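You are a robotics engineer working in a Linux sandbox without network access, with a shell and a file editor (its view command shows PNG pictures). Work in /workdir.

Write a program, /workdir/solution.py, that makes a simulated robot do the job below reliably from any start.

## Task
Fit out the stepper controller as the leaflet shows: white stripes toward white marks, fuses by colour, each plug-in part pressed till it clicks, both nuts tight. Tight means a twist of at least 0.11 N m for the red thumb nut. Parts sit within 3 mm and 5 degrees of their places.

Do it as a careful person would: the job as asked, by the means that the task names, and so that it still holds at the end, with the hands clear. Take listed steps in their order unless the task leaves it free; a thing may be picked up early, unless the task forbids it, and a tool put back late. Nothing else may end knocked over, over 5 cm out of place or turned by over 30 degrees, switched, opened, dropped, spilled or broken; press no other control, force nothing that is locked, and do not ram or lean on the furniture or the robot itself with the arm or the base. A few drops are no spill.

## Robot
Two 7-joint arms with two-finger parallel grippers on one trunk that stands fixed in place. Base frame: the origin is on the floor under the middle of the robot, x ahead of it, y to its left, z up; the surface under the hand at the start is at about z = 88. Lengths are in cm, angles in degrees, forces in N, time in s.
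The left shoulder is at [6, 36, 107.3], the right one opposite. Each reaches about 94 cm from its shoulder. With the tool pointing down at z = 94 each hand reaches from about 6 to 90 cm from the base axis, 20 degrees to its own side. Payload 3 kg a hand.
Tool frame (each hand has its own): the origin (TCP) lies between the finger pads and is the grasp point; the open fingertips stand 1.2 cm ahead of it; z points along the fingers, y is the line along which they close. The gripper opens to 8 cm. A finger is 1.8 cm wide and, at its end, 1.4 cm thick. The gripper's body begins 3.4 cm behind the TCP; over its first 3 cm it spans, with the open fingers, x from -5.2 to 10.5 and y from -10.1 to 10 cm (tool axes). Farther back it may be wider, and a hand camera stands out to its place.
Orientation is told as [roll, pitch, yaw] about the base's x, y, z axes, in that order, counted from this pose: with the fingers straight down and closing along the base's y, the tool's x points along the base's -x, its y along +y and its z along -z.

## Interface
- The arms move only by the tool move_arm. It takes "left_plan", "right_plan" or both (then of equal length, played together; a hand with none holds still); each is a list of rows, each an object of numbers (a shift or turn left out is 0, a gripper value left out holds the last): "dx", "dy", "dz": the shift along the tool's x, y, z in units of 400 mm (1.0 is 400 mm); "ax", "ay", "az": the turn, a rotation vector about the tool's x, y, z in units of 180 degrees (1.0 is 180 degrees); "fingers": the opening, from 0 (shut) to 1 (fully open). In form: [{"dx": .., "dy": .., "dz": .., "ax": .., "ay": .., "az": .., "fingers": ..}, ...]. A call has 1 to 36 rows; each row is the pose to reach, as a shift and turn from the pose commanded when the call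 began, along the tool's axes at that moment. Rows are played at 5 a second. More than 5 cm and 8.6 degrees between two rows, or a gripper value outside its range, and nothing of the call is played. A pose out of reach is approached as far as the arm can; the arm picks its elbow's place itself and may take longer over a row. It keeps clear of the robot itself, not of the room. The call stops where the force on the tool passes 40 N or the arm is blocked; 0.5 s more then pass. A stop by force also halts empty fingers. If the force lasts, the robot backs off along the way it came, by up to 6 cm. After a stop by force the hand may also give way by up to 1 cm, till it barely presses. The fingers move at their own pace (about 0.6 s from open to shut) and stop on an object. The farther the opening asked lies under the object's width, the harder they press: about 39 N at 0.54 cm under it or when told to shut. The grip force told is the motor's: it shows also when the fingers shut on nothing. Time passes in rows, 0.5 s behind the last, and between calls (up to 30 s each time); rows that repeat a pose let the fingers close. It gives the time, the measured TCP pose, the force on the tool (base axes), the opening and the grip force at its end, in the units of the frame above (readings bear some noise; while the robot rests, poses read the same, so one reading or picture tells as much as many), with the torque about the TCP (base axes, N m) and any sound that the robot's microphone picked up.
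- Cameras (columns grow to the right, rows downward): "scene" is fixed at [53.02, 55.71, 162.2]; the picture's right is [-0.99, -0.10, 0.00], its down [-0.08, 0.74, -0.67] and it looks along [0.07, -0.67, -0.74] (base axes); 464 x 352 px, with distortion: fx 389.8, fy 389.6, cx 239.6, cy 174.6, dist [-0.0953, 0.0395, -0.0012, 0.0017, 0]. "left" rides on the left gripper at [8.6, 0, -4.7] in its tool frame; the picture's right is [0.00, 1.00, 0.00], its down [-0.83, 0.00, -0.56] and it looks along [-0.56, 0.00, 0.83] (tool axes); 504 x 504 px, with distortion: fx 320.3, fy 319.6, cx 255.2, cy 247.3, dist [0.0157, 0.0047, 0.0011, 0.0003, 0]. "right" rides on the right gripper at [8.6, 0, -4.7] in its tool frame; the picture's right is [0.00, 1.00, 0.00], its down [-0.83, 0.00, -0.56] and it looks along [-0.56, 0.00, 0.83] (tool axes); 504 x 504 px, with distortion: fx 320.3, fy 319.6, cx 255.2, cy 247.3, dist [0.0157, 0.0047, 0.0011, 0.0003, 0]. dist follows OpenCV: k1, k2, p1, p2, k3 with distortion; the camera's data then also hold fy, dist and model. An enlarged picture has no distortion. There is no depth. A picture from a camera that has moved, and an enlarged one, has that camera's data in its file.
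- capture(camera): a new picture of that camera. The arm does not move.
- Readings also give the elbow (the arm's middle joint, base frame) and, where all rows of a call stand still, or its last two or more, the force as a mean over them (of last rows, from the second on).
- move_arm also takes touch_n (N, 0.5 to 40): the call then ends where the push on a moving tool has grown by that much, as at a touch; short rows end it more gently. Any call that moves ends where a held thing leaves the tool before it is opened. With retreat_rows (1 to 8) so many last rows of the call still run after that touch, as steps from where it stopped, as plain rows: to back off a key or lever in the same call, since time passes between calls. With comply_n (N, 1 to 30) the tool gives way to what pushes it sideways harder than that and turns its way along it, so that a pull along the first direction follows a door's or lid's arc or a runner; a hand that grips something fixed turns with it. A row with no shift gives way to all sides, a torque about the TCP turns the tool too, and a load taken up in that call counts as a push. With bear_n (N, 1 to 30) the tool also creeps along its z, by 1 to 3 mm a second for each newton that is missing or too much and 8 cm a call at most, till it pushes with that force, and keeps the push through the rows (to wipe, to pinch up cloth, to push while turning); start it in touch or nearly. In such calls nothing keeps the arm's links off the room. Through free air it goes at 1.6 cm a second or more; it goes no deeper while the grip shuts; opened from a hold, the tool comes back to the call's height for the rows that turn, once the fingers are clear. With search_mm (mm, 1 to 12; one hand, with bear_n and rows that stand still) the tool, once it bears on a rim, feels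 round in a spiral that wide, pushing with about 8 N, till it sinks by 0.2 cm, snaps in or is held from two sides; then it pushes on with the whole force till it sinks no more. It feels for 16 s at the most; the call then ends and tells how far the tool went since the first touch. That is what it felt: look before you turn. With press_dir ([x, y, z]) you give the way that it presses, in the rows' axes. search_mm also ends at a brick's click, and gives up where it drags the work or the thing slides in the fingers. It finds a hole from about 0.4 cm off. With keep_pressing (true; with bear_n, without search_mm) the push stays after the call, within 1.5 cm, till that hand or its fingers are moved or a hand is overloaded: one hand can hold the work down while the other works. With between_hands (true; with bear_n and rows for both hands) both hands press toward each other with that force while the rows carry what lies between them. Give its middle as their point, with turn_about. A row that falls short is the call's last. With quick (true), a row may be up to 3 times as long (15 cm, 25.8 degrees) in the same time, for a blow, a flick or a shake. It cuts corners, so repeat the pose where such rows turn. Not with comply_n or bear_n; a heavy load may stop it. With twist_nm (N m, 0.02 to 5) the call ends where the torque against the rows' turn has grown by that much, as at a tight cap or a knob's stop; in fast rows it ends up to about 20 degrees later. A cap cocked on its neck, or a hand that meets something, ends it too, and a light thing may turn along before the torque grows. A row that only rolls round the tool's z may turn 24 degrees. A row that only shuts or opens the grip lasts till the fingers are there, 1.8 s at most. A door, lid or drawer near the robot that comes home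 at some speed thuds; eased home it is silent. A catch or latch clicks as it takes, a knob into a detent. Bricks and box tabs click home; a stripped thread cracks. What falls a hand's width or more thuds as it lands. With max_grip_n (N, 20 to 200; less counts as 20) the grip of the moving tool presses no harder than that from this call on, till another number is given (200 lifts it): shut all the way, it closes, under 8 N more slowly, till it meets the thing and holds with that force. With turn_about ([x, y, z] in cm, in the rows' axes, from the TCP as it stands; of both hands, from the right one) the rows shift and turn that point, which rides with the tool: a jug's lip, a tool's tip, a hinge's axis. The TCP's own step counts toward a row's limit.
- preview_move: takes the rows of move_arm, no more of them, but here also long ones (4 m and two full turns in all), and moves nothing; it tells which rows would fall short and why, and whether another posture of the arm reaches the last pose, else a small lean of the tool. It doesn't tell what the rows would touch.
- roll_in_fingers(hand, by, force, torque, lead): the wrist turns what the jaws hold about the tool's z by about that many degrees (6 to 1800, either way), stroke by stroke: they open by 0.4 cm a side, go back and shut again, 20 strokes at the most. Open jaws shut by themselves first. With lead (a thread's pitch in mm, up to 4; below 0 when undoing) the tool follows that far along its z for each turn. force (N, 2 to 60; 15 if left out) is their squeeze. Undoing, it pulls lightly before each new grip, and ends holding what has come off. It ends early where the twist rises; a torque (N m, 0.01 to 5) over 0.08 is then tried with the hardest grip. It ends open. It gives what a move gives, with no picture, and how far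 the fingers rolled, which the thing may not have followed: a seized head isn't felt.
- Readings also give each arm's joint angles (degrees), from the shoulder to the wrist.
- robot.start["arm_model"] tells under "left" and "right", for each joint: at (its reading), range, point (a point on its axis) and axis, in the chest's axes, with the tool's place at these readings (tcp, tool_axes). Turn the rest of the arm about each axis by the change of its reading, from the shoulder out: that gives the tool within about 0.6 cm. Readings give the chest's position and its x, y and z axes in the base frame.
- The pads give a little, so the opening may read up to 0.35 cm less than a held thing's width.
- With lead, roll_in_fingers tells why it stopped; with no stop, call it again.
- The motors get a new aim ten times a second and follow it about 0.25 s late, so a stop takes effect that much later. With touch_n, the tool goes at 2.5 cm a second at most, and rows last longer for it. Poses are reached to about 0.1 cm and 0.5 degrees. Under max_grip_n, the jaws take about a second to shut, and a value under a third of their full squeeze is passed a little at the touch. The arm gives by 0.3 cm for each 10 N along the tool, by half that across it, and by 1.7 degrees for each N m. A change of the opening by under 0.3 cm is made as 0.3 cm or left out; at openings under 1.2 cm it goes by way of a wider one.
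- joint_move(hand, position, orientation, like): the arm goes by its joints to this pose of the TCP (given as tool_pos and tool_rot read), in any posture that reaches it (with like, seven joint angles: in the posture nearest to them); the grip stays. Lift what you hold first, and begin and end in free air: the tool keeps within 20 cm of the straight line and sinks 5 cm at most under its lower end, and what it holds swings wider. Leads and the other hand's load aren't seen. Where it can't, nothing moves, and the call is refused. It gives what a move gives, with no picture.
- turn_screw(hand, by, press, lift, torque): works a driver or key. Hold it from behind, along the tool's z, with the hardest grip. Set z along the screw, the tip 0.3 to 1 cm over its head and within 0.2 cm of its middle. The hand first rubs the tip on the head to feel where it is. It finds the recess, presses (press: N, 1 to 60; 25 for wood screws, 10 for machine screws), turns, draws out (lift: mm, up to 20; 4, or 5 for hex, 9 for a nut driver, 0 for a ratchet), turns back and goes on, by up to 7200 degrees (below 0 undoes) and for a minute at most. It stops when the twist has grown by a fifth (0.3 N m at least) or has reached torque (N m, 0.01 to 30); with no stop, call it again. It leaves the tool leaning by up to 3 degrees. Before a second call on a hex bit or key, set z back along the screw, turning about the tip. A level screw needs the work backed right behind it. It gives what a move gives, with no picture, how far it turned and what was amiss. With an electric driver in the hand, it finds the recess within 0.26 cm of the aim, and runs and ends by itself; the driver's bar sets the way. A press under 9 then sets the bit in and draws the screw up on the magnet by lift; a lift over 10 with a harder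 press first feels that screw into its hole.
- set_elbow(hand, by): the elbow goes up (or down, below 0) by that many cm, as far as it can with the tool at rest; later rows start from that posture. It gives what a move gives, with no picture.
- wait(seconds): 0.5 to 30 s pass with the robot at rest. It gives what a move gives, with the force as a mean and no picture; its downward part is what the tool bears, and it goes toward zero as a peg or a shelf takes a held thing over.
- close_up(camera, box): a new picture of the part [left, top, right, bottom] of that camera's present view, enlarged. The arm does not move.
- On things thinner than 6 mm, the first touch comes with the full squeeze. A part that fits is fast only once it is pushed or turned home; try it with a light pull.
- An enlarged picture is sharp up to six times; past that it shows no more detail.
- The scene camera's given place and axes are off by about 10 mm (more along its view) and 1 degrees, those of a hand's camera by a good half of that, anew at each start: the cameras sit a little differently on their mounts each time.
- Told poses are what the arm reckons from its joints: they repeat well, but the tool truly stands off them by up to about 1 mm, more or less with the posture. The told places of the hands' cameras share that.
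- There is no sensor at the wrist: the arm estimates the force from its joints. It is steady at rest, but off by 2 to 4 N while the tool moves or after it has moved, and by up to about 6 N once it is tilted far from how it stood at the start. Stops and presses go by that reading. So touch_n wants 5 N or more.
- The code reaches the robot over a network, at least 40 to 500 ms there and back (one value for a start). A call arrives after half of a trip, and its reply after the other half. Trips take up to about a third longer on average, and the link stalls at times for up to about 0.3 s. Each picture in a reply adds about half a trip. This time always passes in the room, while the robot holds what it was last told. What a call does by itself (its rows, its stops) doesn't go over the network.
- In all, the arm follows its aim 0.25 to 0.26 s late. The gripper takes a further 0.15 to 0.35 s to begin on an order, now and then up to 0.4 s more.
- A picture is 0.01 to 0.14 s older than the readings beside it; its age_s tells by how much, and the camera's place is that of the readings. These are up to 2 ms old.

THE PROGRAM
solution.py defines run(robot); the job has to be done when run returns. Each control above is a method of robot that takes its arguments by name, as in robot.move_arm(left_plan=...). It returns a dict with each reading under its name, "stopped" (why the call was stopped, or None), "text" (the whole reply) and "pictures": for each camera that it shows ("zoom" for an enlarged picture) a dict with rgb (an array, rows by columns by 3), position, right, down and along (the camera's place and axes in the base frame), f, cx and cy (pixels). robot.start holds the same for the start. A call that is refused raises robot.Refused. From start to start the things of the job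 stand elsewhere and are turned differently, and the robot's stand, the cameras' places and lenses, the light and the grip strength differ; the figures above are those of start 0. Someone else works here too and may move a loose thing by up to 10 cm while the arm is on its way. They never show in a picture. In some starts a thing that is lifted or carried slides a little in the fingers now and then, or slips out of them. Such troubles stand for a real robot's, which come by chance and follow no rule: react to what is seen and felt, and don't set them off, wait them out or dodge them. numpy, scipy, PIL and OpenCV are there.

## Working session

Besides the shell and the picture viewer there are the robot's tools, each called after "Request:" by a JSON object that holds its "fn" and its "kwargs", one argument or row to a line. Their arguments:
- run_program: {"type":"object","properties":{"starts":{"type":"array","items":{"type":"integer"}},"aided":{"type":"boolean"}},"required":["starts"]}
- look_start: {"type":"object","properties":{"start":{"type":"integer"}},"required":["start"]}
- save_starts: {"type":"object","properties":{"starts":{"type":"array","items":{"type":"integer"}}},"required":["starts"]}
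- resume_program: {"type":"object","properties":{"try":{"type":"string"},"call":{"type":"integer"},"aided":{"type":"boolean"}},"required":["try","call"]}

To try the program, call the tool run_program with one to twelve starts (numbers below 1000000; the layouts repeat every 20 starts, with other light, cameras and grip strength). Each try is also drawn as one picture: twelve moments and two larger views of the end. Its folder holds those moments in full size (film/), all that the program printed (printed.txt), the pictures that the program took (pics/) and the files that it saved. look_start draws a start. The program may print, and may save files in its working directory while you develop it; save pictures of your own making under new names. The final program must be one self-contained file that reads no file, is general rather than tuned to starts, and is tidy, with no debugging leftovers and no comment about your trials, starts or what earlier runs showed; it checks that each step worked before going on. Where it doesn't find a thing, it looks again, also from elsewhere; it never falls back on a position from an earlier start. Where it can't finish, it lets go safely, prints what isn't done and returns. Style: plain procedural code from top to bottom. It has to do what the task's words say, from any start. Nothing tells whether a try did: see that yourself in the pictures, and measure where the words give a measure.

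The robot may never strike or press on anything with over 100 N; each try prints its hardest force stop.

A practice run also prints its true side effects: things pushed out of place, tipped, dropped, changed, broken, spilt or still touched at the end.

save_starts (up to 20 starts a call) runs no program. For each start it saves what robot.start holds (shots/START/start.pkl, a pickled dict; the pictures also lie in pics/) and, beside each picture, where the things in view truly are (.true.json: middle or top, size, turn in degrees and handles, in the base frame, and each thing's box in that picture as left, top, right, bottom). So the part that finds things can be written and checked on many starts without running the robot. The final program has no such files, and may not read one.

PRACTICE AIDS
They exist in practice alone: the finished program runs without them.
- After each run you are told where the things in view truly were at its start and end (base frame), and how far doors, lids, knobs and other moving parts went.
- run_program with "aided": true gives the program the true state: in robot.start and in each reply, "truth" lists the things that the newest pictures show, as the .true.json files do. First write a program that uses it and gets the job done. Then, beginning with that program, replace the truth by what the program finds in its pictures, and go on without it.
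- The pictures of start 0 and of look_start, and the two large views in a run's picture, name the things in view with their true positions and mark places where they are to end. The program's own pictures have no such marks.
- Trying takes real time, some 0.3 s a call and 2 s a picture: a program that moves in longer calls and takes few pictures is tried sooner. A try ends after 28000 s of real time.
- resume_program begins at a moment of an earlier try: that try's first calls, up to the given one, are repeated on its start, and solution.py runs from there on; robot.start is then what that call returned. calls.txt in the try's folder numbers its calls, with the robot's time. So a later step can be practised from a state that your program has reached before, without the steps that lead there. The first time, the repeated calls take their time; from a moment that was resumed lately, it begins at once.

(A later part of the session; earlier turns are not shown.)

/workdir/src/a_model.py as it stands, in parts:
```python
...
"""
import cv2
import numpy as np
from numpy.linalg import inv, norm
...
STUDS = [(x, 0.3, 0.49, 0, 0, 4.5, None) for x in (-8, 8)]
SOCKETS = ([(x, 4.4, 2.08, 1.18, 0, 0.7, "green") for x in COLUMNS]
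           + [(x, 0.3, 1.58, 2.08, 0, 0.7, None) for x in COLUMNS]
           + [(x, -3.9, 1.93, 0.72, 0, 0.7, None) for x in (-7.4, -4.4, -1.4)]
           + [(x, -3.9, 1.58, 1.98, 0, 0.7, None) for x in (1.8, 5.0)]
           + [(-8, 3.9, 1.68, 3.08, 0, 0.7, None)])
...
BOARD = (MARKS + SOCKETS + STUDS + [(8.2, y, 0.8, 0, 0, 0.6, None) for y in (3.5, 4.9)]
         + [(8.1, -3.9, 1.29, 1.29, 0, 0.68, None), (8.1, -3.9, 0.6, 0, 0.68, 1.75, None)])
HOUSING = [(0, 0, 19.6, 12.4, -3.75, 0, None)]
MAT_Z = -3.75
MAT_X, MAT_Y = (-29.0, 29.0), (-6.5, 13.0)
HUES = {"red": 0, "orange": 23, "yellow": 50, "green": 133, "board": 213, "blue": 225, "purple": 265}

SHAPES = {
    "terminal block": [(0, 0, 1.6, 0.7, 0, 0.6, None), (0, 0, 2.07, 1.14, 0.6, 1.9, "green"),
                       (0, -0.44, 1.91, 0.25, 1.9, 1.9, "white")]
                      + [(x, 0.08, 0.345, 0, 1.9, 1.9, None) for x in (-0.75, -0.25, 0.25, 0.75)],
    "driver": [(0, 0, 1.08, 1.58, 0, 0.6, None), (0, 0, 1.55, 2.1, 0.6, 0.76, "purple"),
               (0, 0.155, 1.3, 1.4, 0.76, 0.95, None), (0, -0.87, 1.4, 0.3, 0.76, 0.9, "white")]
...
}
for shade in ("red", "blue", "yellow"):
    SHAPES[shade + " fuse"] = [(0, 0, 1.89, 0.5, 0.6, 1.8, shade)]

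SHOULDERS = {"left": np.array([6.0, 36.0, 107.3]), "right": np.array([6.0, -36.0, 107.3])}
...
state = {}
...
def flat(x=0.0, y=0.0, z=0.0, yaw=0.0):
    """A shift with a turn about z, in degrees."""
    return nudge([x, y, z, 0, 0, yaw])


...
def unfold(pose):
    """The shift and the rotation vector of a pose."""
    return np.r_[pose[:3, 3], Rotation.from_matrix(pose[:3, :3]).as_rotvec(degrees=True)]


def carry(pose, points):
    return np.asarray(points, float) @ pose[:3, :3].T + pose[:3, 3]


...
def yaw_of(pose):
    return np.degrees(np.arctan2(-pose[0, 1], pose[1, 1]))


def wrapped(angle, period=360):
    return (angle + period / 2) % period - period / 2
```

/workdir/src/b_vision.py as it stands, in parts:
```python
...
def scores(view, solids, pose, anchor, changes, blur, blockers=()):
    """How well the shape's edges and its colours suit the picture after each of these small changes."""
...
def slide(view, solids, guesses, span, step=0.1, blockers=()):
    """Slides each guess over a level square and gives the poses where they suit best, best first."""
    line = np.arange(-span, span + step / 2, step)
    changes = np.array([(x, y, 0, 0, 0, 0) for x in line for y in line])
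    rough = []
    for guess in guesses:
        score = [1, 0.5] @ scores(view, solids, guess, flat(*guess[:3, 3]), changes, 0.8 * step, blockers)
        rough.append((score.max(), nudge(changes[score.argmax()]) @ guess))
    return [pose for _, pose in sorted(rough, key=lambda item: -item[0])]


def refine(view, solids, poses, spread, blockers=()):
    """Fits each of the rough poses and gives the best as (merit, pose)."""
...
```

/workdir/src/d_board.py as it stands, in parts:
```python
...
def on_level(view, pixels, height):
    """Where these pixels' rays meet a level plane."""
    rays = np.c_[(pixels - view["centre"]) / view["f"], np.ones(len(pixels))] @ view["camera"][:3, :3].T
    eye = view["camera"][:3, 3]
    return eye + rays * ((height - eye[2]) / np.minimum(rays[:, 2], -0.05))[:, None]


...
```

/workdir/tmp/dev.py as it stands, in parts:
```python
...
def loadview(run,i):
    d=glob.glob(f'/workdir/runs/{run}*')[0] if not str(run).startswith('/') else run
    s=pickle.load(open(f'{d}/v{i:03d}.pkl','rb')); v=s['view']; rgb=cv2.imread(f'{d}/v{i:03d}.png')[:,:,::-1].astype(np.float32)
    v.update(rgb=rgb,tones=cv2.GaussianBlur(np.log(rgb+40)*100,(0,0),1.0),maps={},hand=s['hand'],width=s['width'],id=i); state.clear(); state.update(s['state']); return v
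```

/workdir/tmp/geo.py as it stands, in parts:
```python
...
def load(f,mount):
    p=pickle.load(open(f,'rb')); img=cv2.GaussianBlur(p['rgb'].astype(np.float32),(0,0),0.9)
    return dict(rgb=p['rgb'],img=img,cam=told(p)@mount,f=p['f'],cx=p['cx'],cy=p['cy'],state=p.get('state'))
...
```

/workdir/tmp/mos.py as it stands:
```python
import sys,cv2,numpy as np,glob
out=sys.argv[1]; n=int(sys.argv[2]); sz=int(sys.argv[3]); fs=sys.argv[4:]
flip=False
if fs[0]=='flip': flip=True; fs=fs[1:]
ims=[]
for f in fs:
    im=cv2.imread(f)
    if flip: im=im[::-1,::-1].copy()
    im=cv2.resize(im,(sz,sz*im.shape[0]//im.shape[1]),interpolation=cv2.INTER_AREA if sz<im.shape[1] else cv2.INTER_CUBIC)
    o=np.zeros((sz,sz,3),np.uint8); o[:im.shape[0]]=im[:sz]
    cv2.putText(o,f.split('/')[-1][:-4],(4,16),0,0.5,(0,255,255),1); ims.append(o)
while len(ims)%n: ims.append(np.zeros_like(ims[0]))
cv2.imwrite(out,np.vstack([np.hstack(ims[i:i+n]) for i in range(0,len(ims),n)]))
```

```bash
cd /workdir && cat src/c_motion.py src/d_board.py && cat tmp/hooks.py tmp/x1.py tmp/dev.py
```

```text
# ---------------------------------------------------------------- moving and looking

def call(control, **arguments):
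    state["reply"] = getattr(state["robot"], control)(**arguments)
    return state["reply"]


def measured(hand):
    pose = np.eye(4)
    pose[:3, :3] = Rotation.from_euler("xyz", state["reply"][hand + "_tool_rot"], degrees=True).as_matrix()
    pose[:3, 3] = state["reply"][hand + "_tool_pos"]
    return pose @ DOWN


def opening(hand):
    return state["reply"][hand + "_gripper_width"]


def aim(hand):
    return state[hand]["aim"]


def other(hand):
    return "left" if hand == "right" else "right"


def wrist_turn(hand, pose):
    """The tool's heading, counted within the turn that this wrist can make."""
    middle = -65 * SIDE[hand]
    return middle + wrapped(yaw_of(pose) - middle)


def stretch(hand, pose):
    """How far the wrist lies from the shoulder."""
    axis = pose[:3, 2]
    away = pose[:3, 3] - 20.7 * axis - SHOULDERS[hand]
    return np.hypot(away @ axis, norm(np.cross(away, axis)) - 8.8)


def reachable(hand, pose):
    return stretch(hand, pose) <= ARM_REACH and abs(wrist_turn(hand, pose) + 65 * SIDE[hand]) <= 135


def drawn_in(hand, pose):
    """The pose, shifted toward the shoulder as far as the arm's length needs."""
    toward = SHOULDERS[hand][:2] - pose[:2, 3]
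    while stretch(hand, pose) > ARM_REACH:
        pose = flat(*(0.2 * toward / norm(toward))) @ pose
    return pose


def between(hand, start, end, pace):
    """Poses that lead from start to end, a row apart."""
    first, last = wrist_turn(hand, start), wrist_turn(hand, end)
    lean = unfold(inv(flat(yaw=-first) @ start) @ flat(yaw=-last) @ end) * [0, 0, 0, 1, 1, 1]
    shift = end[:3, 3] - start[:3, 3]
    count = int(max(norm(shift) / pace, (abs(last - first) + norm(lean)) / 8)) + 1
    poses = []
    for share in np.arange(1, count + 1) / count:
        pose = flat(yaw=share * (last - first)) @ start @ nudge(share * lean)
        pose[:3, 3] = start[:3, 3] + share * shift
        poses.append(pose)
    return poses


def move(hand, waypoints, fingers=None, pace=4.0, **options):
    """Leads the tool through the waypoints. Tells whether it got to the last one."""
    poses = [aim(hand)]
    for waypoint in waypoints:
        poses += between(hand, poses[-1], waypoint, pace)
    for first in range(1, len(poses), 36):
        rows = []
        for pose in poses[first:first + 36]:
            change = unfold(inv(aim(hand)) @ pose) / [40, 40, 40, 180, 180, 180]
            rows.append(dict(zip(("dx", "dy", "dz", "ax", "ay", "az"), change.tolist())))
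            if fingers is not None:
                rows[-1]["fingers"] = float(np.clip(fingers / 8, 0, 1))
        reply = call("move_arm", **{hand + "_plan": rows}, **options)
        miss = unfold(inv(pose) @ measured(hand))
        if reply["stopped"] or norm(miss[:3]) > 0.6 or norm(miss[3:]) > 3 or "bear_n" in options:
            state[hand]["aim"] = measured(hand)
            return False
        state[hand]["aim"] = pose
    return True


def grip(hand, width, **options):
    move(hand, [aim(hand)], width, **options)
    return opening(hand)


def travel(hand, goal, fingers=None, hanging=0.0):
    """Goes up, across and down, with the fingertips and what hangs under them above the studs."""
    clear = state["board"][2, 3] + 5.2 + TIP + hanging
    start = aim(hand)
    ends = [drawn_in(hand, raised(pose, max(0, clear - pose[2, 3]))) for pose in (start, goal)]
    if not move(hand, [*ends, goal], fingers):
        raise Failed(f"the {hand} hand did not get where it was sent")


def park(hand):
    """Takes a hand out of the other's way."""
    rest = flat(36, 46 * SIDE[hand], 116, -45 * SIDE[hand]) @ DOWN
    if norm(aim(hand)[:3, 3] - rest[:3, 3]) > 3:
        move(hand, [drawn_in(hand, raised(aim(hand), max(0, 106 - aim(hand)[2, 3]))), rest])


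def camera_pose(heading, lean, target, distance):
    """The tool pose whose camera looks at the target from this far."""
    pose = flat(yaw=heading) @ nudge([0, 0, 0, *lean, 0]) @ DOWN
    pose[:3, 3] = target - carry(pose @ MOUNT, [0, 0, distance])
    return pose


def look(hand, target, half):
    """An enlarged picture of what lies within half cm of the target."""
    lens = state["robot"].start["pictures"][hand]
    seen = carry(inv(aim(hand) @ MOUNT @ state[hand]["mount"]), target)
    size = np.clip(half * lens["f"] / seen[2], 42, 250)
    middle = np.clip(seen[:2] / seen[2] * lens["f"] + [lens["cx"], lens["cy"]], size, 503 - size)
    box = np.r_[middle - size, middle + size].round().astype(int).tolist()
    view = make_view(state["robot"].close_up(camera=hand, box=box)["pictures"]["zoom"], state[hand]["mount"])
    view["tool"] = state[hand]["aim"] = view["told"] @ inv(MOUNT)
    return view


# ---------------------------------------------------------------- the board and the cameras

def on_level(view, pixels, height):
    """Where these pixels' rays meet a level plane."""
    rays = np.c_[(pixels - view["centre"]) / view["f"], np.ones(len(pixels))] @ view["camera"][:3, :3].T
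    eye = view["camera"][:3, 3]
    return eye + rays * ((height - eye[2]) / np.minimum(rays[:, 2], -0.05))[:, None]


def board_guesses(view, height):
    """Rough poses of the blue patches that are about as large as the circuit board."""
    blue = (cv2.blur(colour_map(view, "board"), (3, 3)) > 0.3).astype(np.uint8)
    guesses = []
    for rim in cv2.findContours(blue, cv2.RETR_EXTERNAL, cv2.CHAIN_APPROX_SIMPLE)[0]:
        points = on_level(view, rim[:, 0].astype(float), height)[:, :2].astype(np.float32)
        middle, (length, width), angle = cv2.minAreaRect(points)
        if length < width:
            length, width, angle = width, length, angle + 90
        if 13 < length < 25 and 8 < width < 16:
            guesses += [flat(*middle, height + rise, angle + turn + flip)
                        for rise in (-1.4, 0, 1.4) for turn in (-4, -2, 0, 2, 4) for flip in (0, 180)]
    return guesses


def find_board():
    """Looks over the bench from one place after another till the board is found."""
    park("left")
    for x, y, z in ((48, -2, 120), (44, -16, 122), (44, 10, 122), (56, -8, 120), (36, -2, 122)):
        move("right", [drawn_in("right", flat(x, y, z) @ DOWN)])
        view = look("right", carry(aim("right") @ MOUNT, [0, -2, 36]), 24)
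        guesses = board_guesses(view, 94.0)
        if guesses:
            score, pose = refine(view, BOARD, slide(view, BOARD, guesses, 3.0, 0.2)[:3], [0.2, 0.2, 0.4, 0.5, 0.5, 1])
            if score > 0.12:
                return flat(*pose[:3, 3], yaw_of(pose))
    raise Failed("the controller's board was not found")


def calibrate(hand):
    """Finds how this hand's camera sits on its mount, and the board's pose, from several views of the board."""
    park(other(hand))
    side, board = SIDE[hand], state["board"]
    middle = carry(board, [-1, 0.5, 0])
    sights = []
    for heading, lean, distance in ((0, (0, 0), 21), (0, (0, -22), 25), (45, (0, 0), 21), (-45, (0, 0), 21),
                                    (-90, (0, -18), 24), (-90, (0, 0), 21)):
        travel(hand, drawn_in(hand, camera_pose(yaw_of(board) + 90 + side * heading, lean, middle, distance)))
        view = look(hand, middle, 9)
        guesses = [raised(board, rise) @ flat(yaw=turn) for rise in (-1.5, -0.75, 0, 0.75, 1.5) for turn in (-1.5, 0, 1.5)]
        score, pose = refine(view, BOARD, slide(view, BOARD, guesses, 3.0, 0.15)[:2], [0.15, 0.15, 0.3, 0.6, 0.6, 0.7])
        if score > 0.3:
            points = outline(view, BOARD, pose, 0.8)[0]
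            sights.append((view, points, project(view, carry(pose, points))))
    if len(sights) < 4:
        raise Failed(f"the {hand} camera could not be checked against the board")

    def misses(vector):
        pose = board @ flat(*vector[6:])
        return np.concatenate([(project({**view, "camera": view["told"] @ nudge(vector[:6])}, carry(pose, points))
                                - pixels).ravel() for view, points, pixels in sights])

    answer = least_squares(misses, np.zeros(10), loss="soft_l1").x
    state[hand]["mount"] = nudge(answer[:6])
    state["board"] = state[hand]["board"] = board @ flat(*answer[6:])


import pickle as _pk, time as _tm, os as _os
np.set_printoptions(precision=2,suppress=True,linewidth=200)
_T0=_tm.time(); _N=[0]
def _wrap(name,post=None,pre=None):
    f=globals()[name]
    def g(*a,**k):
        if pre: pre(*a,**k)
        r=f(*a,**k)
        if post: post(r,*a,**k)
        return r
    globals()[name]=g
def _look_post(v,hand,*a,**k):
    _N[0]+=1; v['id']=_N[0]
    cv2.imwrite(f'v{_N[0]:03d}.png',v['rgb'][:,:,::-1].astype(np.uint8))
    _pk.dump(dict(view={k:v[k] for k in('told','camera','f','centre','size','tool')},hand=hand,width=opening(hand),state={k:x for k,x in state.items() if k not in('robot','reply')}),open(f'v{_N[0]:03d}.pkl','wb'))
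    print(f'  look v{_N[0]:03d} {hand} t={_tm.time()-_T0:.0f}')
_wrap('look',_look_post)
def _call_post(r,control,**k):
    h=k.get('hand') or ('left' if 'left_plan' in k else 'right')
    extra=[l for l in r['text'].split('\n') if not l.startswith(('left','right','chest','clock'))]
    if control!='move_arm' or extra or r['stopped'] or state.get('verbose') or 'bear_n' in k:
        print('   ',control,h,{a:b for a,b in k.items() if 'plan' not in a and a!='hand'},'pos',r[h+'_tool_pos'],r[h+'_tool_rot'],'F',r[h+'_contact_force'],'T',r[h+'_ft_torque'],'w',r[h+'_gripper_width'],r[h+'_finger_force'],'|',r['stopped'],extra)
_wrap('call',_call_post)
def _rel(p): return unfold(inv(state['board'])@p) if 'board' in state else unfold(p)
def _refine_post(r,view,solids,*a,**k):
    n=[k for k,s in SHAPES.items() if s is solids]
    print('     refine',n[0] if n else 'board',round(r[0],2),_rel(r[1]))
_wrap('refine',_refine_post)
_wrap('calibrate',lambda r,h:print('  CAL',h,unfold(state[h]['mount']),unfold(state['board'])))
def begin(robot):
    state.update(robot=robot, reply=robot.start)
    for hand in SIDE: state[hand]={"aim":measured(hand),"mount":np.eye(4)}
def run(robot):
    begin(robot)
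    state['board']=find_board()
    for hand in('right','left'):
        calibrate(hand)
        c=carry(state['board'],[-19.5*SIDE[hand],2.5,MAT_Z+1])
        travel(hand,drawn_in(hand,camera_pose(yaw_of(state['board'])+90,(0,8),c,24))); look(hand,c,12)
    c=carry(state['board'],[0,11,MAT_Z+1])
    travel(hand,drawn_in(hand,camera_pose(yaw_of(state['board'])+90,(0,0),c,27))); look(hand,c,12)
import pickle,glob,sys,time,os
for _f in sorted(glob.glob('/workdir/src/[a-y]_*.py')): exec(compile(open(_f).read(),_f,'exec'))
np.set_printoptions(precision=3,suppress=True,linewidth=170)
def draw(view,items,k=1,im=None,blockers=()):
    if im is None: im=cv2.resize((255*(view['rgb'][:,:,::-1]/255.)**0.8).astype(np.uint8),None,fx=k,fy=k,interpolation=cv2.INTER_CUBIC)
    for so,M in items:
        P,_=outline(view,so,M,max(0.05,4/k/pixels_per_cm(view,M)),blockers)
        for u in (project(view,carry(M,P))+.5)*k-.5: cv2.circle(im,tuple(np.round(u).astype(int)),0 if k<2 else 1,(255,0,255),-1)
    return im
def grid(ims,n,out='/workdir/tmp/m.png',sz=None):
    ims=[cv2.resize(i,(sz,sz),interpolation=cv2.INTER_AREA) if sz else i for i in ims]
    while len(ims)%n: ims.append(np.zeros_like(ims[0]))
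    cv2.imwrite(out,np.vstack([np.hstack(ims[i:i+n]) for i in range(0,len(ims),n)]))
def loadview(run,i):
    d=glob.glob(f'/workdir/runs/{run}*')[0] if not str(run).startswith('/') else run
    s=pickle.load(open(f'{d}/v{i:03d}.pkl','rb')); v=s['view']; rgb=cv2.imread(f'{d}/v{i:03d}.png')[:,:,::-1].astype(np.float32)
    v.update(rgb=rgb,tones=cv2.GaussianBlur(np.log(rgb+40)*100,(0,0),1.0),maps={},hand=s['hand'],width=s['width'],id=i); state.clear(); state.update(s['state']); return v
```

```bash
cd /workdir; ls runs; nproc; free -g; ls runs/008_start0; cat shots/0/*true.json 2>/dev/null | head -c 1500; ls shots/0 shots/0/pics
```

```text
002_start1
003_start0
004_start0
005_start0
006_start0
007_start0
008_start0
008_start11
008_start6
008_start9
2
               total        used        free      shared  buff/cache   available
Mem:               3           0           3           0           0           3
Swap:              0           0           0
calls.txt
film
film.png
pics
printed.txt
solution.py
v001.pkl
v001.png
v002.pkl
v002.png
v003.pkl
v003.png
v004.pkl
v004.png
v005.pkl
v005.png
v006.pkl
v006.png
v007.pkl
v007.png
v008.pkl
v008.png
v009.pkl
v009.png
v010.pkl
v010.png
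v011.pkl
v011.png
v012.pkl
v012.png
v013.pkl
v013.png
v014.pkl
v014.png
v015.pkl
v015.png
v016.pkl
v016.png
shots/0:
pics
start.pkl

shots/0/pics:
000_left.json
000_left.png
000_left.true.json
000_right.json
000_right.png
000_right.true.json
000_scene.json
000_scene.png
000_scene.true.json
```

```bash
cd /workdir && rm -f tmp/m.png && python3 tmp/mos.py tmp/m.png 3 504 runs/008_start0/v008.png runs/008_start0/v015.png runs/008_start0/v016.png runs/008_start6/v008.png runs/008_start6/v015.png runs/008_start6/v016.png
```

```text
(no output)
```

View /workdir/tmp/m.png

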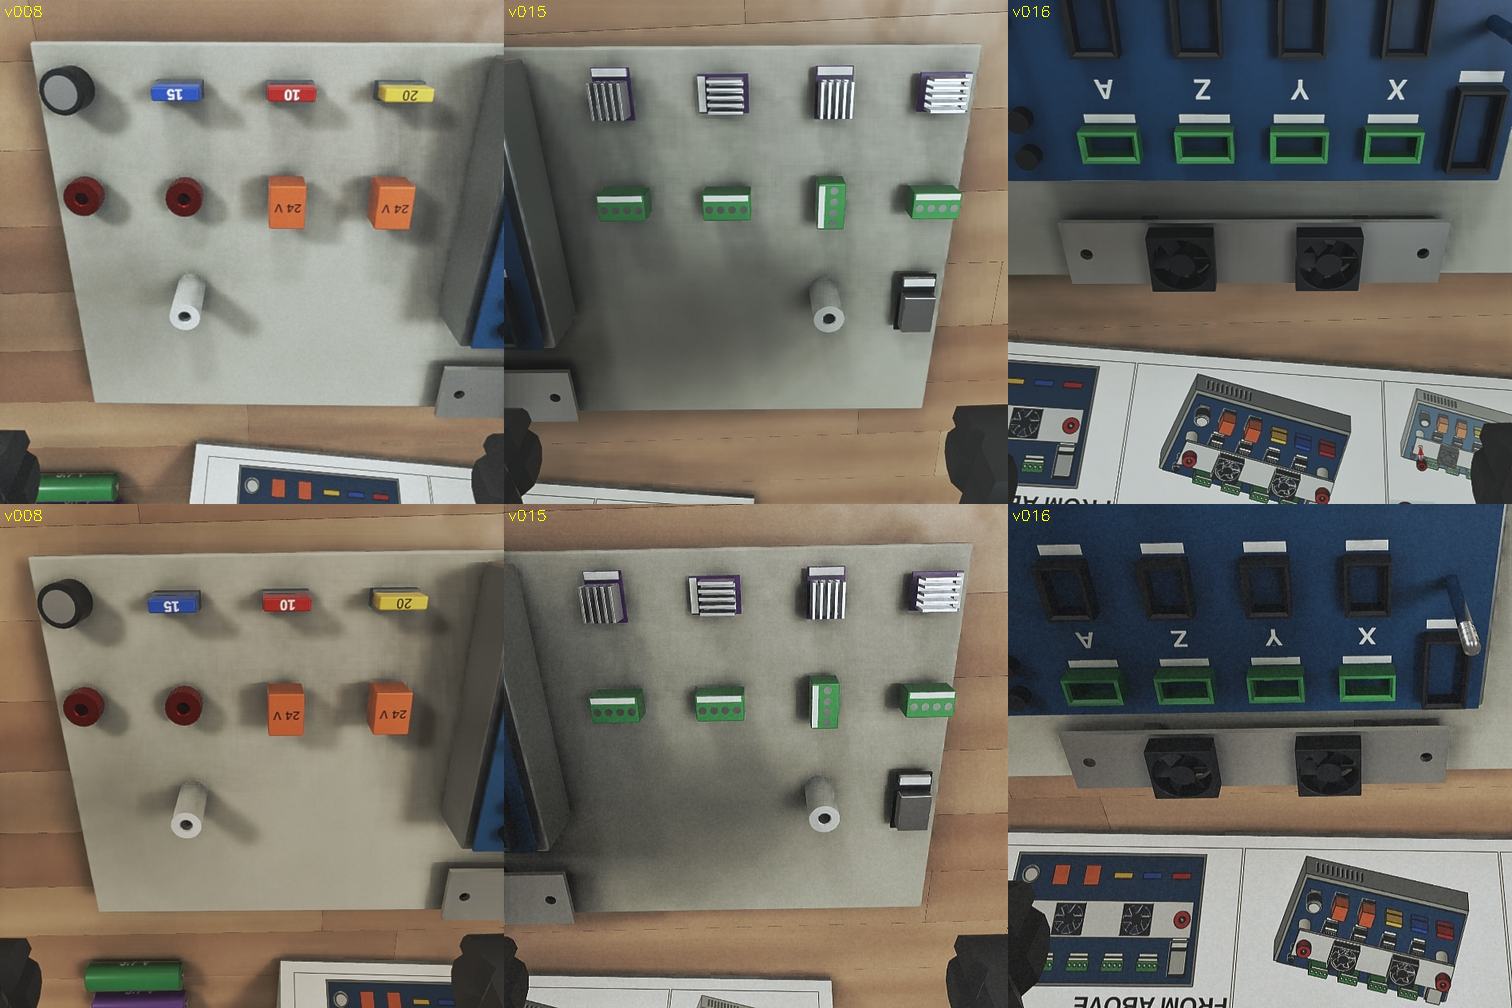

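```bash
cd /workdir && python3 -c "
import json
d=json.load(open('shots/0/pics/000_scene.true.json'))
print(type(d), len(d))
for t in (d if isinstance(d,list) else d['things']): print({k:v for k,v in t.items() if k!='box'})
" | cut -c1-220; tail -30 runs/008_start6/printed.txt | cut -c1-200
```

```text
<class 'dict'> 2
{'name': 'controller base', 'centre': [62.9, -2.1, 94.6], 'size': [19.6, 12.4, 8.2], 'yaw': -92.0, 'tilt': 0, 'foot_top_z': [90.4, 98.7]}
{'name': 'white pillar', 'centre': [68.5, 20.3, 91.9], 'size': [1.4, 1.4, 3.0], 'yaw': -92.0, 'tilt': 0, 'foot_top_z': [90.4, 93.4]}
{'name': 'white pillar', 'centre': [67.0, -24.9, 91.9], 'size': [1.4, 1.4, 3.0], 'yaw': -92.0, 'tilt': 0, 'foot_top_z': [90.4, 93.4]}
{'name': 'fan bridge', 'centre': [73.9, -2.5, 91.9], 'size': [18.0, 3.4, 1.3], 'yaw': -92.0, 'tilt': 0, 'foot_top_z': [91.2, 92.5]}
{'name': 'purple motor driver', 'centre': [58.6, 11.4, 91.4], 'size': [1.6, 2.1, 2.0], 'yaw': -92.0, 'tilt': 0, 'foot_top_z': [90.4, 92.4]}
{'name': 'green terminal block', 'centre': [63.2, 11.3, 91.4], 'size': [2.1, 1.2, 1.9], 'yaw': -92.0, 'tilt': 0, 'foot_top_z': [90.4, 92.3]}
{'name': 'purple motor driver', 'centre': [58.7, 16.0, 91.4], 'size': [1.6, 2.1, 2.0], 'yaw': -2.0, 'tilt': 0, 'foot_top_z': [90.4, 92.4]}
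{'name': 'green terminal block', 'centre': [63.3, 15.9, 91.4], 'size': [2.1, 1.2, 1.9], 'yaw': -92.0, 'tilt': 0, 'foot_top_z': [90.4, 92.3]}
{'name': 'purple motor driver', 'centre': [58.9, 20.6, 91.4], 'size': [1.6, 2.1, 2.0], 'yaw': -92.0, 'tilt': 0, 'foot_top_z': [90.4, 92.4]}
{'name': 'green terminal block', 'centre': [63.5, 20.5, 91.4], 'size': [2.1, 1.2, 1.9], 'yaw': -2.0, 'tilt': 0, 'foot_top_z': [90.4, 92.3]}
{'name': 'purple motor driver', 'centre': [59.0, 25.2, 91.4], 'size': [1.6, 2.1, 2.0], 'yaw': 178.0, 'tilt': 0, 'foot_top_z': [90.4, 92.4]}
{'name': 'green terminal block', 'centre': [63.6, 25.0, 91.4], 'size': [2.1, 1.2, 1.9], 'yaw': -92.0, 'tilt': 0, 'foot_top_z': [90.4, 92.3]}
{'name': 'red fuse', 'centre': [57.5, -20.0, 91.4], 'size': [1.9, 0.5, 1.9], 'yaw': -92.0, 'tilt': 0, 'foot_top_z': [90.5, 92.3]}
{'name': 'blue fuse', 'centre': [57.3, -24.6, 91.4], 'size': [1.9, 0.5, 1.9], 'yaw': -92.0, 'tilt': 0, 'foot_top_z': [90.5, 92.3]}
{'name': 'yellow fuse', 'centre': [57.6, -15.4, 91.4], 'size': [1.9, 0.5, 1.9], 'yaw': -92.0, 'tilt': 0, 'foot_top_z': [90.5, 92.3]}
{'name': 'orange relay', 'centre': [62.2, -15.5, 91.5], 'size': [1.6, 2.0, 2.2], 'yaw': -92.0, 'tilt': 0, 'foot_top_z': [90.4, 92.6]}
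     refine board 0.41 [ 69.14 -12.18  94.21  -0.19  -1.   -90.72]
  look v002 right t=13
     refine board 0.56 [ 0.05 -0.25  0.31 -0.48 -0.29  0.45]
  look v003 right t=18
     refine board 0.55 [ 0.03 -0.35  0.15 -0.16 -0.3   0.44]
  look v004 right t=24
     refine board 0.69 [-0.14 -0.32  0.27 -0.29 -0.02  0.44]
  look v005 right t=31
     refine board 0.72 [ 0.14 -0.05  0.3  -0.26 -0.24  0.56]
  look v006 right t=37
     refine board 0.62 [ 0.15  0.12  0.21  0.16 -0.11  0.45]
  look v007 right t=44
     refine board 0.65 [ 0.05  0.15  0.32  0.07 -0.09  0.51]
  CAL right [ 0.33 -0.13  0.43 -0.2  -0.36  0.67] [ 69.08 -12.03  94.11  -0.    -0.   -90.98]
  look v008 right t=51
  look v009 left t=55
     refine board 0.49 [ 0.66 -0.01  0.54  0.79 -0.26  0.37]
  look v010 left t=60
     refine board 0.51 [ 0.62 -0.18  0.5   0.44 -0.32  0.2 ]
  look v011 left t=64
     refine board 0.64 [0.55 0.52 0.54 0.53 0.4  0.48]
  look v012 left t=69
     refine board 0.61 [ 0.35 -0.42  0.54  0.24 -0.72  0.34]
  look v013 left t=73
     refine board 0.46 [-0.26 -0.46  0.55 -0.24 -0.75  0.37]
  look v014 left t=78
     refine board 0.53 [-0.15 -0.47  0.56 -0.06 -0.93  0.43]
  CAL left [ 0.76  0.17  0.45  0.75 -0.36  0.77] [ 69.21 -12.04  94.24  -0.    -0.   -91.41]
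  look v015 left t=83
  look v016 left t=85
```

```bash
cd /workdir && cat > tmp/t1.py <<'E'
exec(open('/workdir/tmp/dev.py').read())
for run,i,px in (('008_start0',8,[(31,42),(95,402)]),('008_start0',15,[(981-504,45),(921-504,408)]),('008_start6',8,[(29,556-504),(99,911-504)]),('008_start6',15,[(972-504,544-504),(915-504,906-504)])):
    v=loadview(run,i); B=state['board']
    print(carry(inv(B),on_level(v,np.array(px,float),B[2,3]+MAT_Z)))
import json
for s in range(20):
    d=json.load(open(f'/workdir/shots/{s}/pics/000_scene.true.json'))['things']
    b=[t for t in d if t['name']=='controller base'][0]; B=flat(*b['centre'][:2],94.13,b['yaw'])
    known=('controller','white pillar','fan b','purple motor','green term','red fuse','blue fuse','yellow fuse','orange relay','red thumb','black knob','processor')
    print(s,[(t['name'][:14],np.round(carry(inv(B),t['centre'])[:2]).astype(int).tolist(),t['size'],round(t['yaw']-b['yaw']),t['foot_top_z'][1]) for t in d if not t['name'].startswith(known)])
E
python3 tmp/t1.py | cut -c1-420
```

```text
[[28.642 -6.455 -3.75 ]
 [28.672 12.927 -3.75 ]]
[[-28.701  -6.4    -3.75 ]
 [-28.706  13.014  -3.75 ]]
[[28.633 -6.388 -3.75 ]
 [28.658 13.013 -3.75 ]]
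[[-28.668  -6.642  -3.75 ]
 [-28.411  12.67   -3.75 ]]
0 []
1 []
2 []
3 []
4 []
5 []
6 []
7 []
8 []
9 []
10 []
11 []
12 []
13 []
14 []
15 []
16 []
17 []
18 []
19 []
```

```bash
cd /workdir && rm -f tmp/m.png && python3 tmp/mos.py tmp/m.png 3 600 shots/1/pics/000_scene.png shots/4/pics/000_scene.png shots/6/pics/000_scene.png shots/9/pics/000_scene.png shots/10/pics/000_scene.png shots/13/pics/000_scene.png
```

```text
(no output)
```

View /workdir/tmp/m.png

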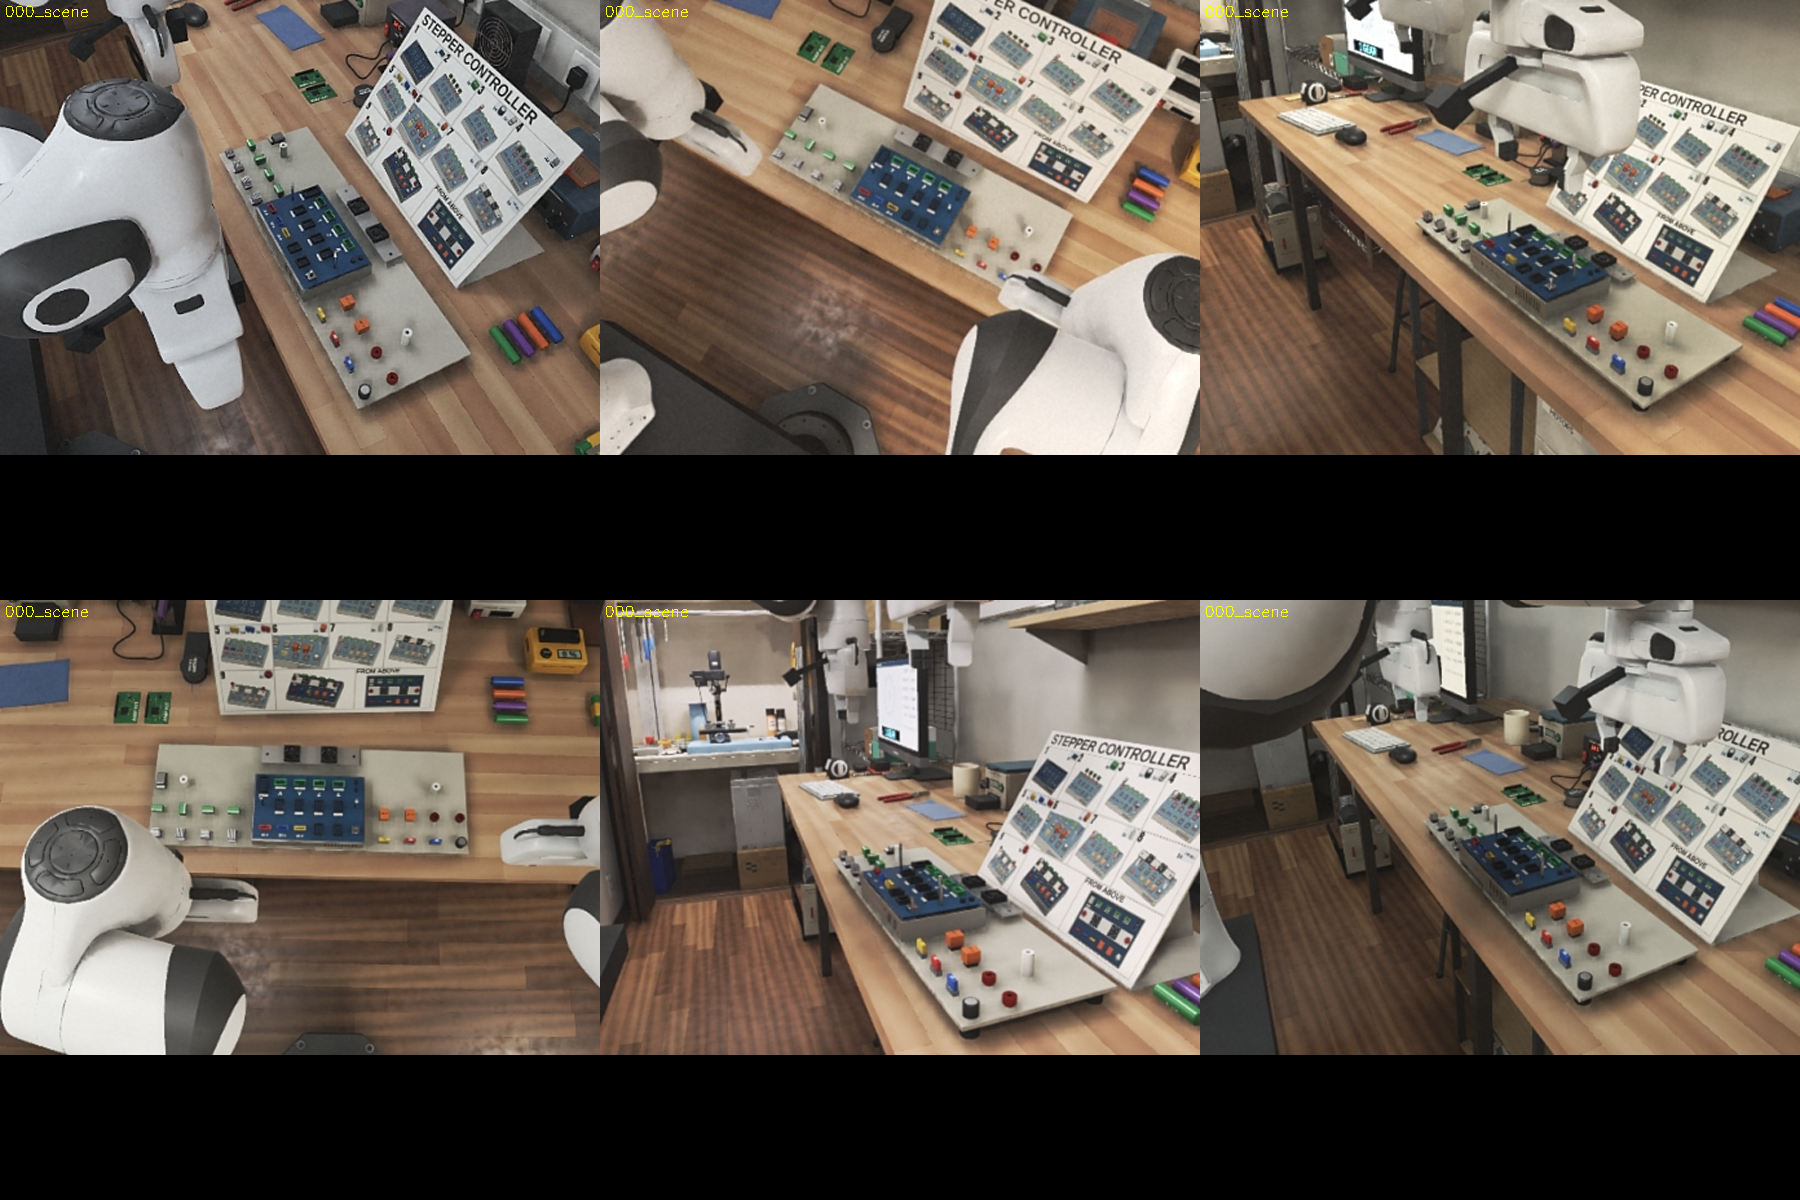

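```bash
cd /workdir && python3 - <<'E'
import re
s=open('src/a_model.py').read()
s=s.replace('''MAT_Z = -3.75
MAT_X, MAT_Y = (-29.0, 29.0), (-6.5, 13.0)
''','''TRAY_Z = -3.75
TRAY_X, TRAY_Y = (-28.7, 28.7), (-6.45, 13.0)
''')
s=s.replace('''for shade in ("red", "blue", "yellow"):
    SHAPES[shade + " fuse"] = [(0, 0, 1.89, 0.5, 0.6, 1.8, shade)]
''','''
# period: the turn after which a part looks the same, 0 if it is round. rest: its foot's height on the tray.
# hold: where the fingertips go (y, z). width: what the jaws span. seat: its foot's height on the board.
Part = namedtuple("Part", "period rest hold width seat")
PARTS = {
    "terminal block": Part(360, 0, (0, 1.0), 1.15, 0.1),
    "driver": Part(360, 0, (0.155, 1.1), 1.4, 0.1),
    "module": Part(360, 0, (0.25, 1.0), 1.96, 0.1),
    "knob": Part(0, 0, (0, 0.6), 1.8, 0.75),
    "relay": Part(180, 0, (0, 1.1), 1.95, 0.1),
    "pillar": Part(0, 0, (0, 1.9), 1.4, 0),
    "nut": Part(0, 0, (0, 0.4), 1.6, 3.3),
    "bridge": Part(180, 0.8, (0, 0.45), 3.0, 3.0),
}
for shade in ("red", "blue", "yellow"):
    SHAPES[shade + " fuse"] = [(0, 0, 1.89, 0.5, 0.6, 1.8, shade)]
    PARTS[shade + " fuse"] = Part(180, 0.07, (0, 0.9), 0.5, 0.1)
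''')
s=s.replace('import cv2\n','from collections import namedtuple\n\nimport cv2\n')
open('src/a_model.py','w').write(s)
E
cat > src/e_search.py <<'E'
# ---------------------------------------------------------------- finding the loose parts

def fittings(board):
    """What may hide a part: the controller and all that is on it."""
    return [(board, HOUSING + SOCKETS + STUDS)] + [(board @ seat, SHAPES[kind]) for kind, seat in state["fitted"]]


def apart(first, second):
    return norm(first[:2, 3] - second[:2, 3])


def spot(view, kind, board, centre, span, count=1):
    """Upright parts of one kind on the tray, within span of the centre, as (merit, pose), best first."""
    solids, part = SHAPES[kind], PARTS[kind]
    blockers = fittings(board)
    turns = np.arange(0, max(part.period, 1), 3 if kind == "bridge" else 12)
    cell = np.array([(x, y, 0, 0, 0, 0) for x in np.arange(-1, 1.1, 0.2) for y in np.arange(-1, 1.1, 0.2)])
    line = np.arange(-(span // 2) * 2, span + 0.1, 2)
    rough = []
    for x, y in [centre[:2] + (x, y) for x in line for y in line]:
        seed = board @ flat(x, y, TRAY_Z + part.rest)
        if not (TRAY_X[0] - 1 < x < TRAY_X[1] + 1 and TRAY_Y[0] - 1 < y < TRAY_Y[1] + 1):
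            continue
        if kind == "bridge" or scores(view, solids, seed, seed, cell, 0.1, blockers)[1].max() > 0.3:
            rough += slide(view, solids, [seed @ flat(yaw=turn) for turn in turns], 1.05, 0.12, blockers)[:6]
    rough.sort(key=lambda item: -item[0])
    found = []
    while rough and len(found) <= count:
        near = [pose for _, pose in rough if apart(pose, rough[0][1]) < 1.0]
        rough = [item for item in rough if apart(item[1], near[0]) >= 1.0]
        tries = [near[0]] + [pose for pose in near if abs(wrapped(yaw_of(pose) - yaw_of(near[0]))) > 40][:2]
        found.append(refine(view, solids, tries, [0.08, 0.08, 0.02, 0, 0, 4 * (part.period > 0)], blockers))
    return sorted(found, key=lambda item: -item[0])
E
python3 - <<'E'
s=open('/workdir/src/b_vision.py').read()
s=s.replace('''gives the poses where they suit best, best first."""''','''gives (score, pose) where they suit best, best first."""''')
s=s.replace('''return [pose for _, pose in sorted(rough, key=lambda item: -item[0])]''','''return sorted(rough, key=lambda item: -item[0])''')
open('/workdir/src/b_vision.py','w').write(s)
s=open('/workdir/src/d_board.py').read()
s=s.replace('''            score, pose = refine(view, BOARD, slide(view, BOARD, guesses, 3.0, 0.2)[:3], [0.2, 0.2, 0.4, 0.5, 0.5, 1])''','''            rough = [pose for _, pose in slide(view, BOARD, guesses, 3.0, 0.2)[:3]]
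            score, pose = refine(view, BOARD, rough, [0.2, 0.2, 0.4, 0.5, 0.5, 1])''')
s=s.replace('''        score, pose = refine(view, BOARD, slide(view, BOARD, guesses, 3.0, 0.15)[:2], [0.15, 0.15, 0.3, 0.6, 0.6, 0.7])''','''        rough = [pose for _, pose in slide(view, BOARD, guesses, 3.0, 0.15)[:2]]
        score, pose = refine(view, BOARD, rough, [0.15, 0.15, 0.3, 0.6, 0.6, 0.7])''')
open('/workdir/src/d_board.py','w').write(s)
E
cat > tmp/t2.py <<'E'
exec(open('/workdir/tmp/dev.py').read())
run=sys.argv[1]
for i,c in ((8,(19.5,2.5)),(15,(-19.5,2.5))):
    v=loadview(run,i); B=state['board']; state['fitted']=[]
    for kind in PARTS:
        if kind=='bridge': continue
        t=time.time(); r=spot(v,kind,B,np.array(c),10,4 if kind in('driver','terminal block') else 2)
        print(i,kind,f'{time.time()-t:.1f}s',' | '.join(f"{m:.2f} ({u[0]:.2f},{u[1]:.2f},{u[5]:.0f})" for m,p in r for u in [unfold(inv(B)@p)] if m>.1))
E
python3 tmp/t2.py 008_start0 & python3 tmp/t2.py 008_start6 > tmp/o2.txt; wait; cat tmp/o2.txt
```

```text
8 terminal block 8.5s 0.20 (9.04,6.25,126) | 0.13 (22.54,5.35,-101) | 0.11 (10.15,6.66,126)
8 driver 19.6s 0.13 (9.79,7.65,127)
8 module 10.1s 0.15 (8.24,10.94,-0) | 0.13 (9.17,-4.44,179) | 0.13 (22.71,5.43,161)
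8 knob 1.7s 0.65 (27.19,-4.69,-0) | 0.26 (26.99,-0.32,-0) | 0.24 (22.49,-0.28,-0)
8 relay 6.4s 0.66 (18.01,-0.11,-179) | 0.65 (13.38,-0.10,1) | 0.21 (29.25,9.89,1)
8 pillar 1.6s 0.64 (22.59,4.98,-0) | 0.27 (23.62,-5.85,-0) | 0.23 (12.88,-5.83,-0)
8 nut 0.9s 0.74 (27.19,-0.09,-0) | 0.70 (22.60,-0.08,-0) | 0.14 (17.91,-0.47,-0)
8 red fuse 3.6s 0.57 (18.00,-4.68,179) | 0.28 (22.69,-0.40,-15) | 0.16 (27.11,-0.42,133)
8 blue fuse 1.7s 0.48 (22.57,-4.71,1) | 0.13 (24.71,-6.30,0) | 0.12 (23.48,-3.98,72)
8 yellow fuse 1.8s 0.60 (13.39,-4.70,-1) | 0.22 (12.72,-4.68,177) | 0.14 (20.61,12.62,1)
15 terminal block 8.1s 0.65 (-18.01,-0.09,-1) | 0.59 (-13.42,-0.08,-1) | 0.58 (-27.19,-0.07,0) | 0.53 (-22.60,-0.09,90) | 0.18 (-26.89,-4.53,5)
15 driver 22.8s 0.28 (-13.43,-4.68,2) | 0.24 (-27.20,-4.65,-92) | 0.22 (-18.01,-4.65,91) | 0.21 (-22.60,-4.65,-1) | 0.12 (-27.27,5.10,-0)
15 module 10.7s 0.40 (-27.18,5.42,0) | 0.22 (-8.13,10.92,2) | 0.16 (-13.30,-4.91,-0)
15 knob 1.2s 0.19 (-27.03,5.74,-0) | 0.18 (-13.66,-4.42,-0) | 0.15 (-22.38,-4.42,-0)
15 relay 4.1s 0.18 (-29.27,-3.05,-0) | 0.18 (-29.27,-1.81,0) | 0.17 (-29.28,8.02,179)
15 pillar 2.1s 0.57 (-22.60,4.99,-0) | 0.28 (-26.85,-5.78,-0) | 0.15 (-29.22,-4.83,-0)
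15 nut 0.8s 
15 red fuse 0.7s 
15 blue fuse 0.7s 
15 yellow fuse 1.8s 0.11 (-23.72,12.61,-1)
8 terminal block 11.8s 0.22 (9.17,6.17,123) | 0.14 (10.27,6.58,123) | 0.13 (22.81,5.39,74) | 0.10 (11.48,10.67,180)
8 driver 15.7s 0.16 (10.08,7.38,124)
8 module 9.5s 0.35 (8.51,-5.15,-87) | 0.16 (8.11,10.96,0) | 0.15 (22.74,5.55,160)
8 knob 1.7s 0.67 (27.19,-4.59,-0) | 0.28 (22.46,-0.24,-0) | 0.21 (26.98,-0.19,-0)
8 relay 6.6s 0.68 (18.00,-0.04,1) | 0.65 (13.40,-0.03,-179) | 0.23 (29.21,-5.17,0)
8 pillar 1.5s 0.72 (22.58,5.04,-0) | 0.46 (9.18,5.93,-0) | 0.24 (23.76,-5.75,-0)
8 nut 1.0s 0.74 (27.17,-0.01,-0) | 0.72 (22.59,-0.01,-0) | 0.17 (17.94,0.50,-0)
8 red fuse 2.7s 0.50 (18.01,-4.59,178) | 0.29 (22.65,-0.37,-17) | 0.22 (27.14,-0.30,138)
8 blue fuse 1.3s 0.43 (22.59,-4.60,1)
8 yellow fuse 2.6s 0.68 (13.40,-4.62,179) | 0.13 (12.40,-5.04,35) | 0.11 (28.69,-5.32,90)
15 terminal block 14.5s 0.57 (-13.41,-0.30,0) | 0.56 (-18.02,-0.33,-0) | 0.55 (-27.19,-0.34,-0) | 0.53 (-22.62,-0.33,91) | 0.17 (-26.85,-5.03,8)
15 driver 20.8s 0.29 (-13.43,-4.92,3) | 0.21 (-27.15,-4.83,-97) | 0.10 (-27.27,4.84,-0) | 0.10 (-18.22,-0.39,88)
15 module 13.2s 0.40 (-27.18,5.14,-0) | 0.15 (-13.28,-5.15,-0) | 0.12 (-27.33,-3.94,3)
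15 knob 1.7s 0.20 (-27.08,5.50,0) | 0.15 (-18.19,-5.09,0) | 0.12 (-22.36,-4.68,0)
15 relay 6.2s 0.21 (-29.25,7.03,179) | 0.18 (-29.27,9.53,180) | 0.17 (-29.24,8.10,179)
15 pillar 1.9s 0.52 (-22.61,4.73,0) | 0.24 (-26.86,-6.15,0) | 0.20 (-12.49,-6.07,0)
15 nut 0.9s 
15 red fuse 0.7s 
15 blue fuse 0.8s 
15 yellow fuse 2.8s 0.12 (-28.70,10.51,91) | 0.11 (-23.39,12.35,2) | 0.11 (-27.57,12.28,179)
```

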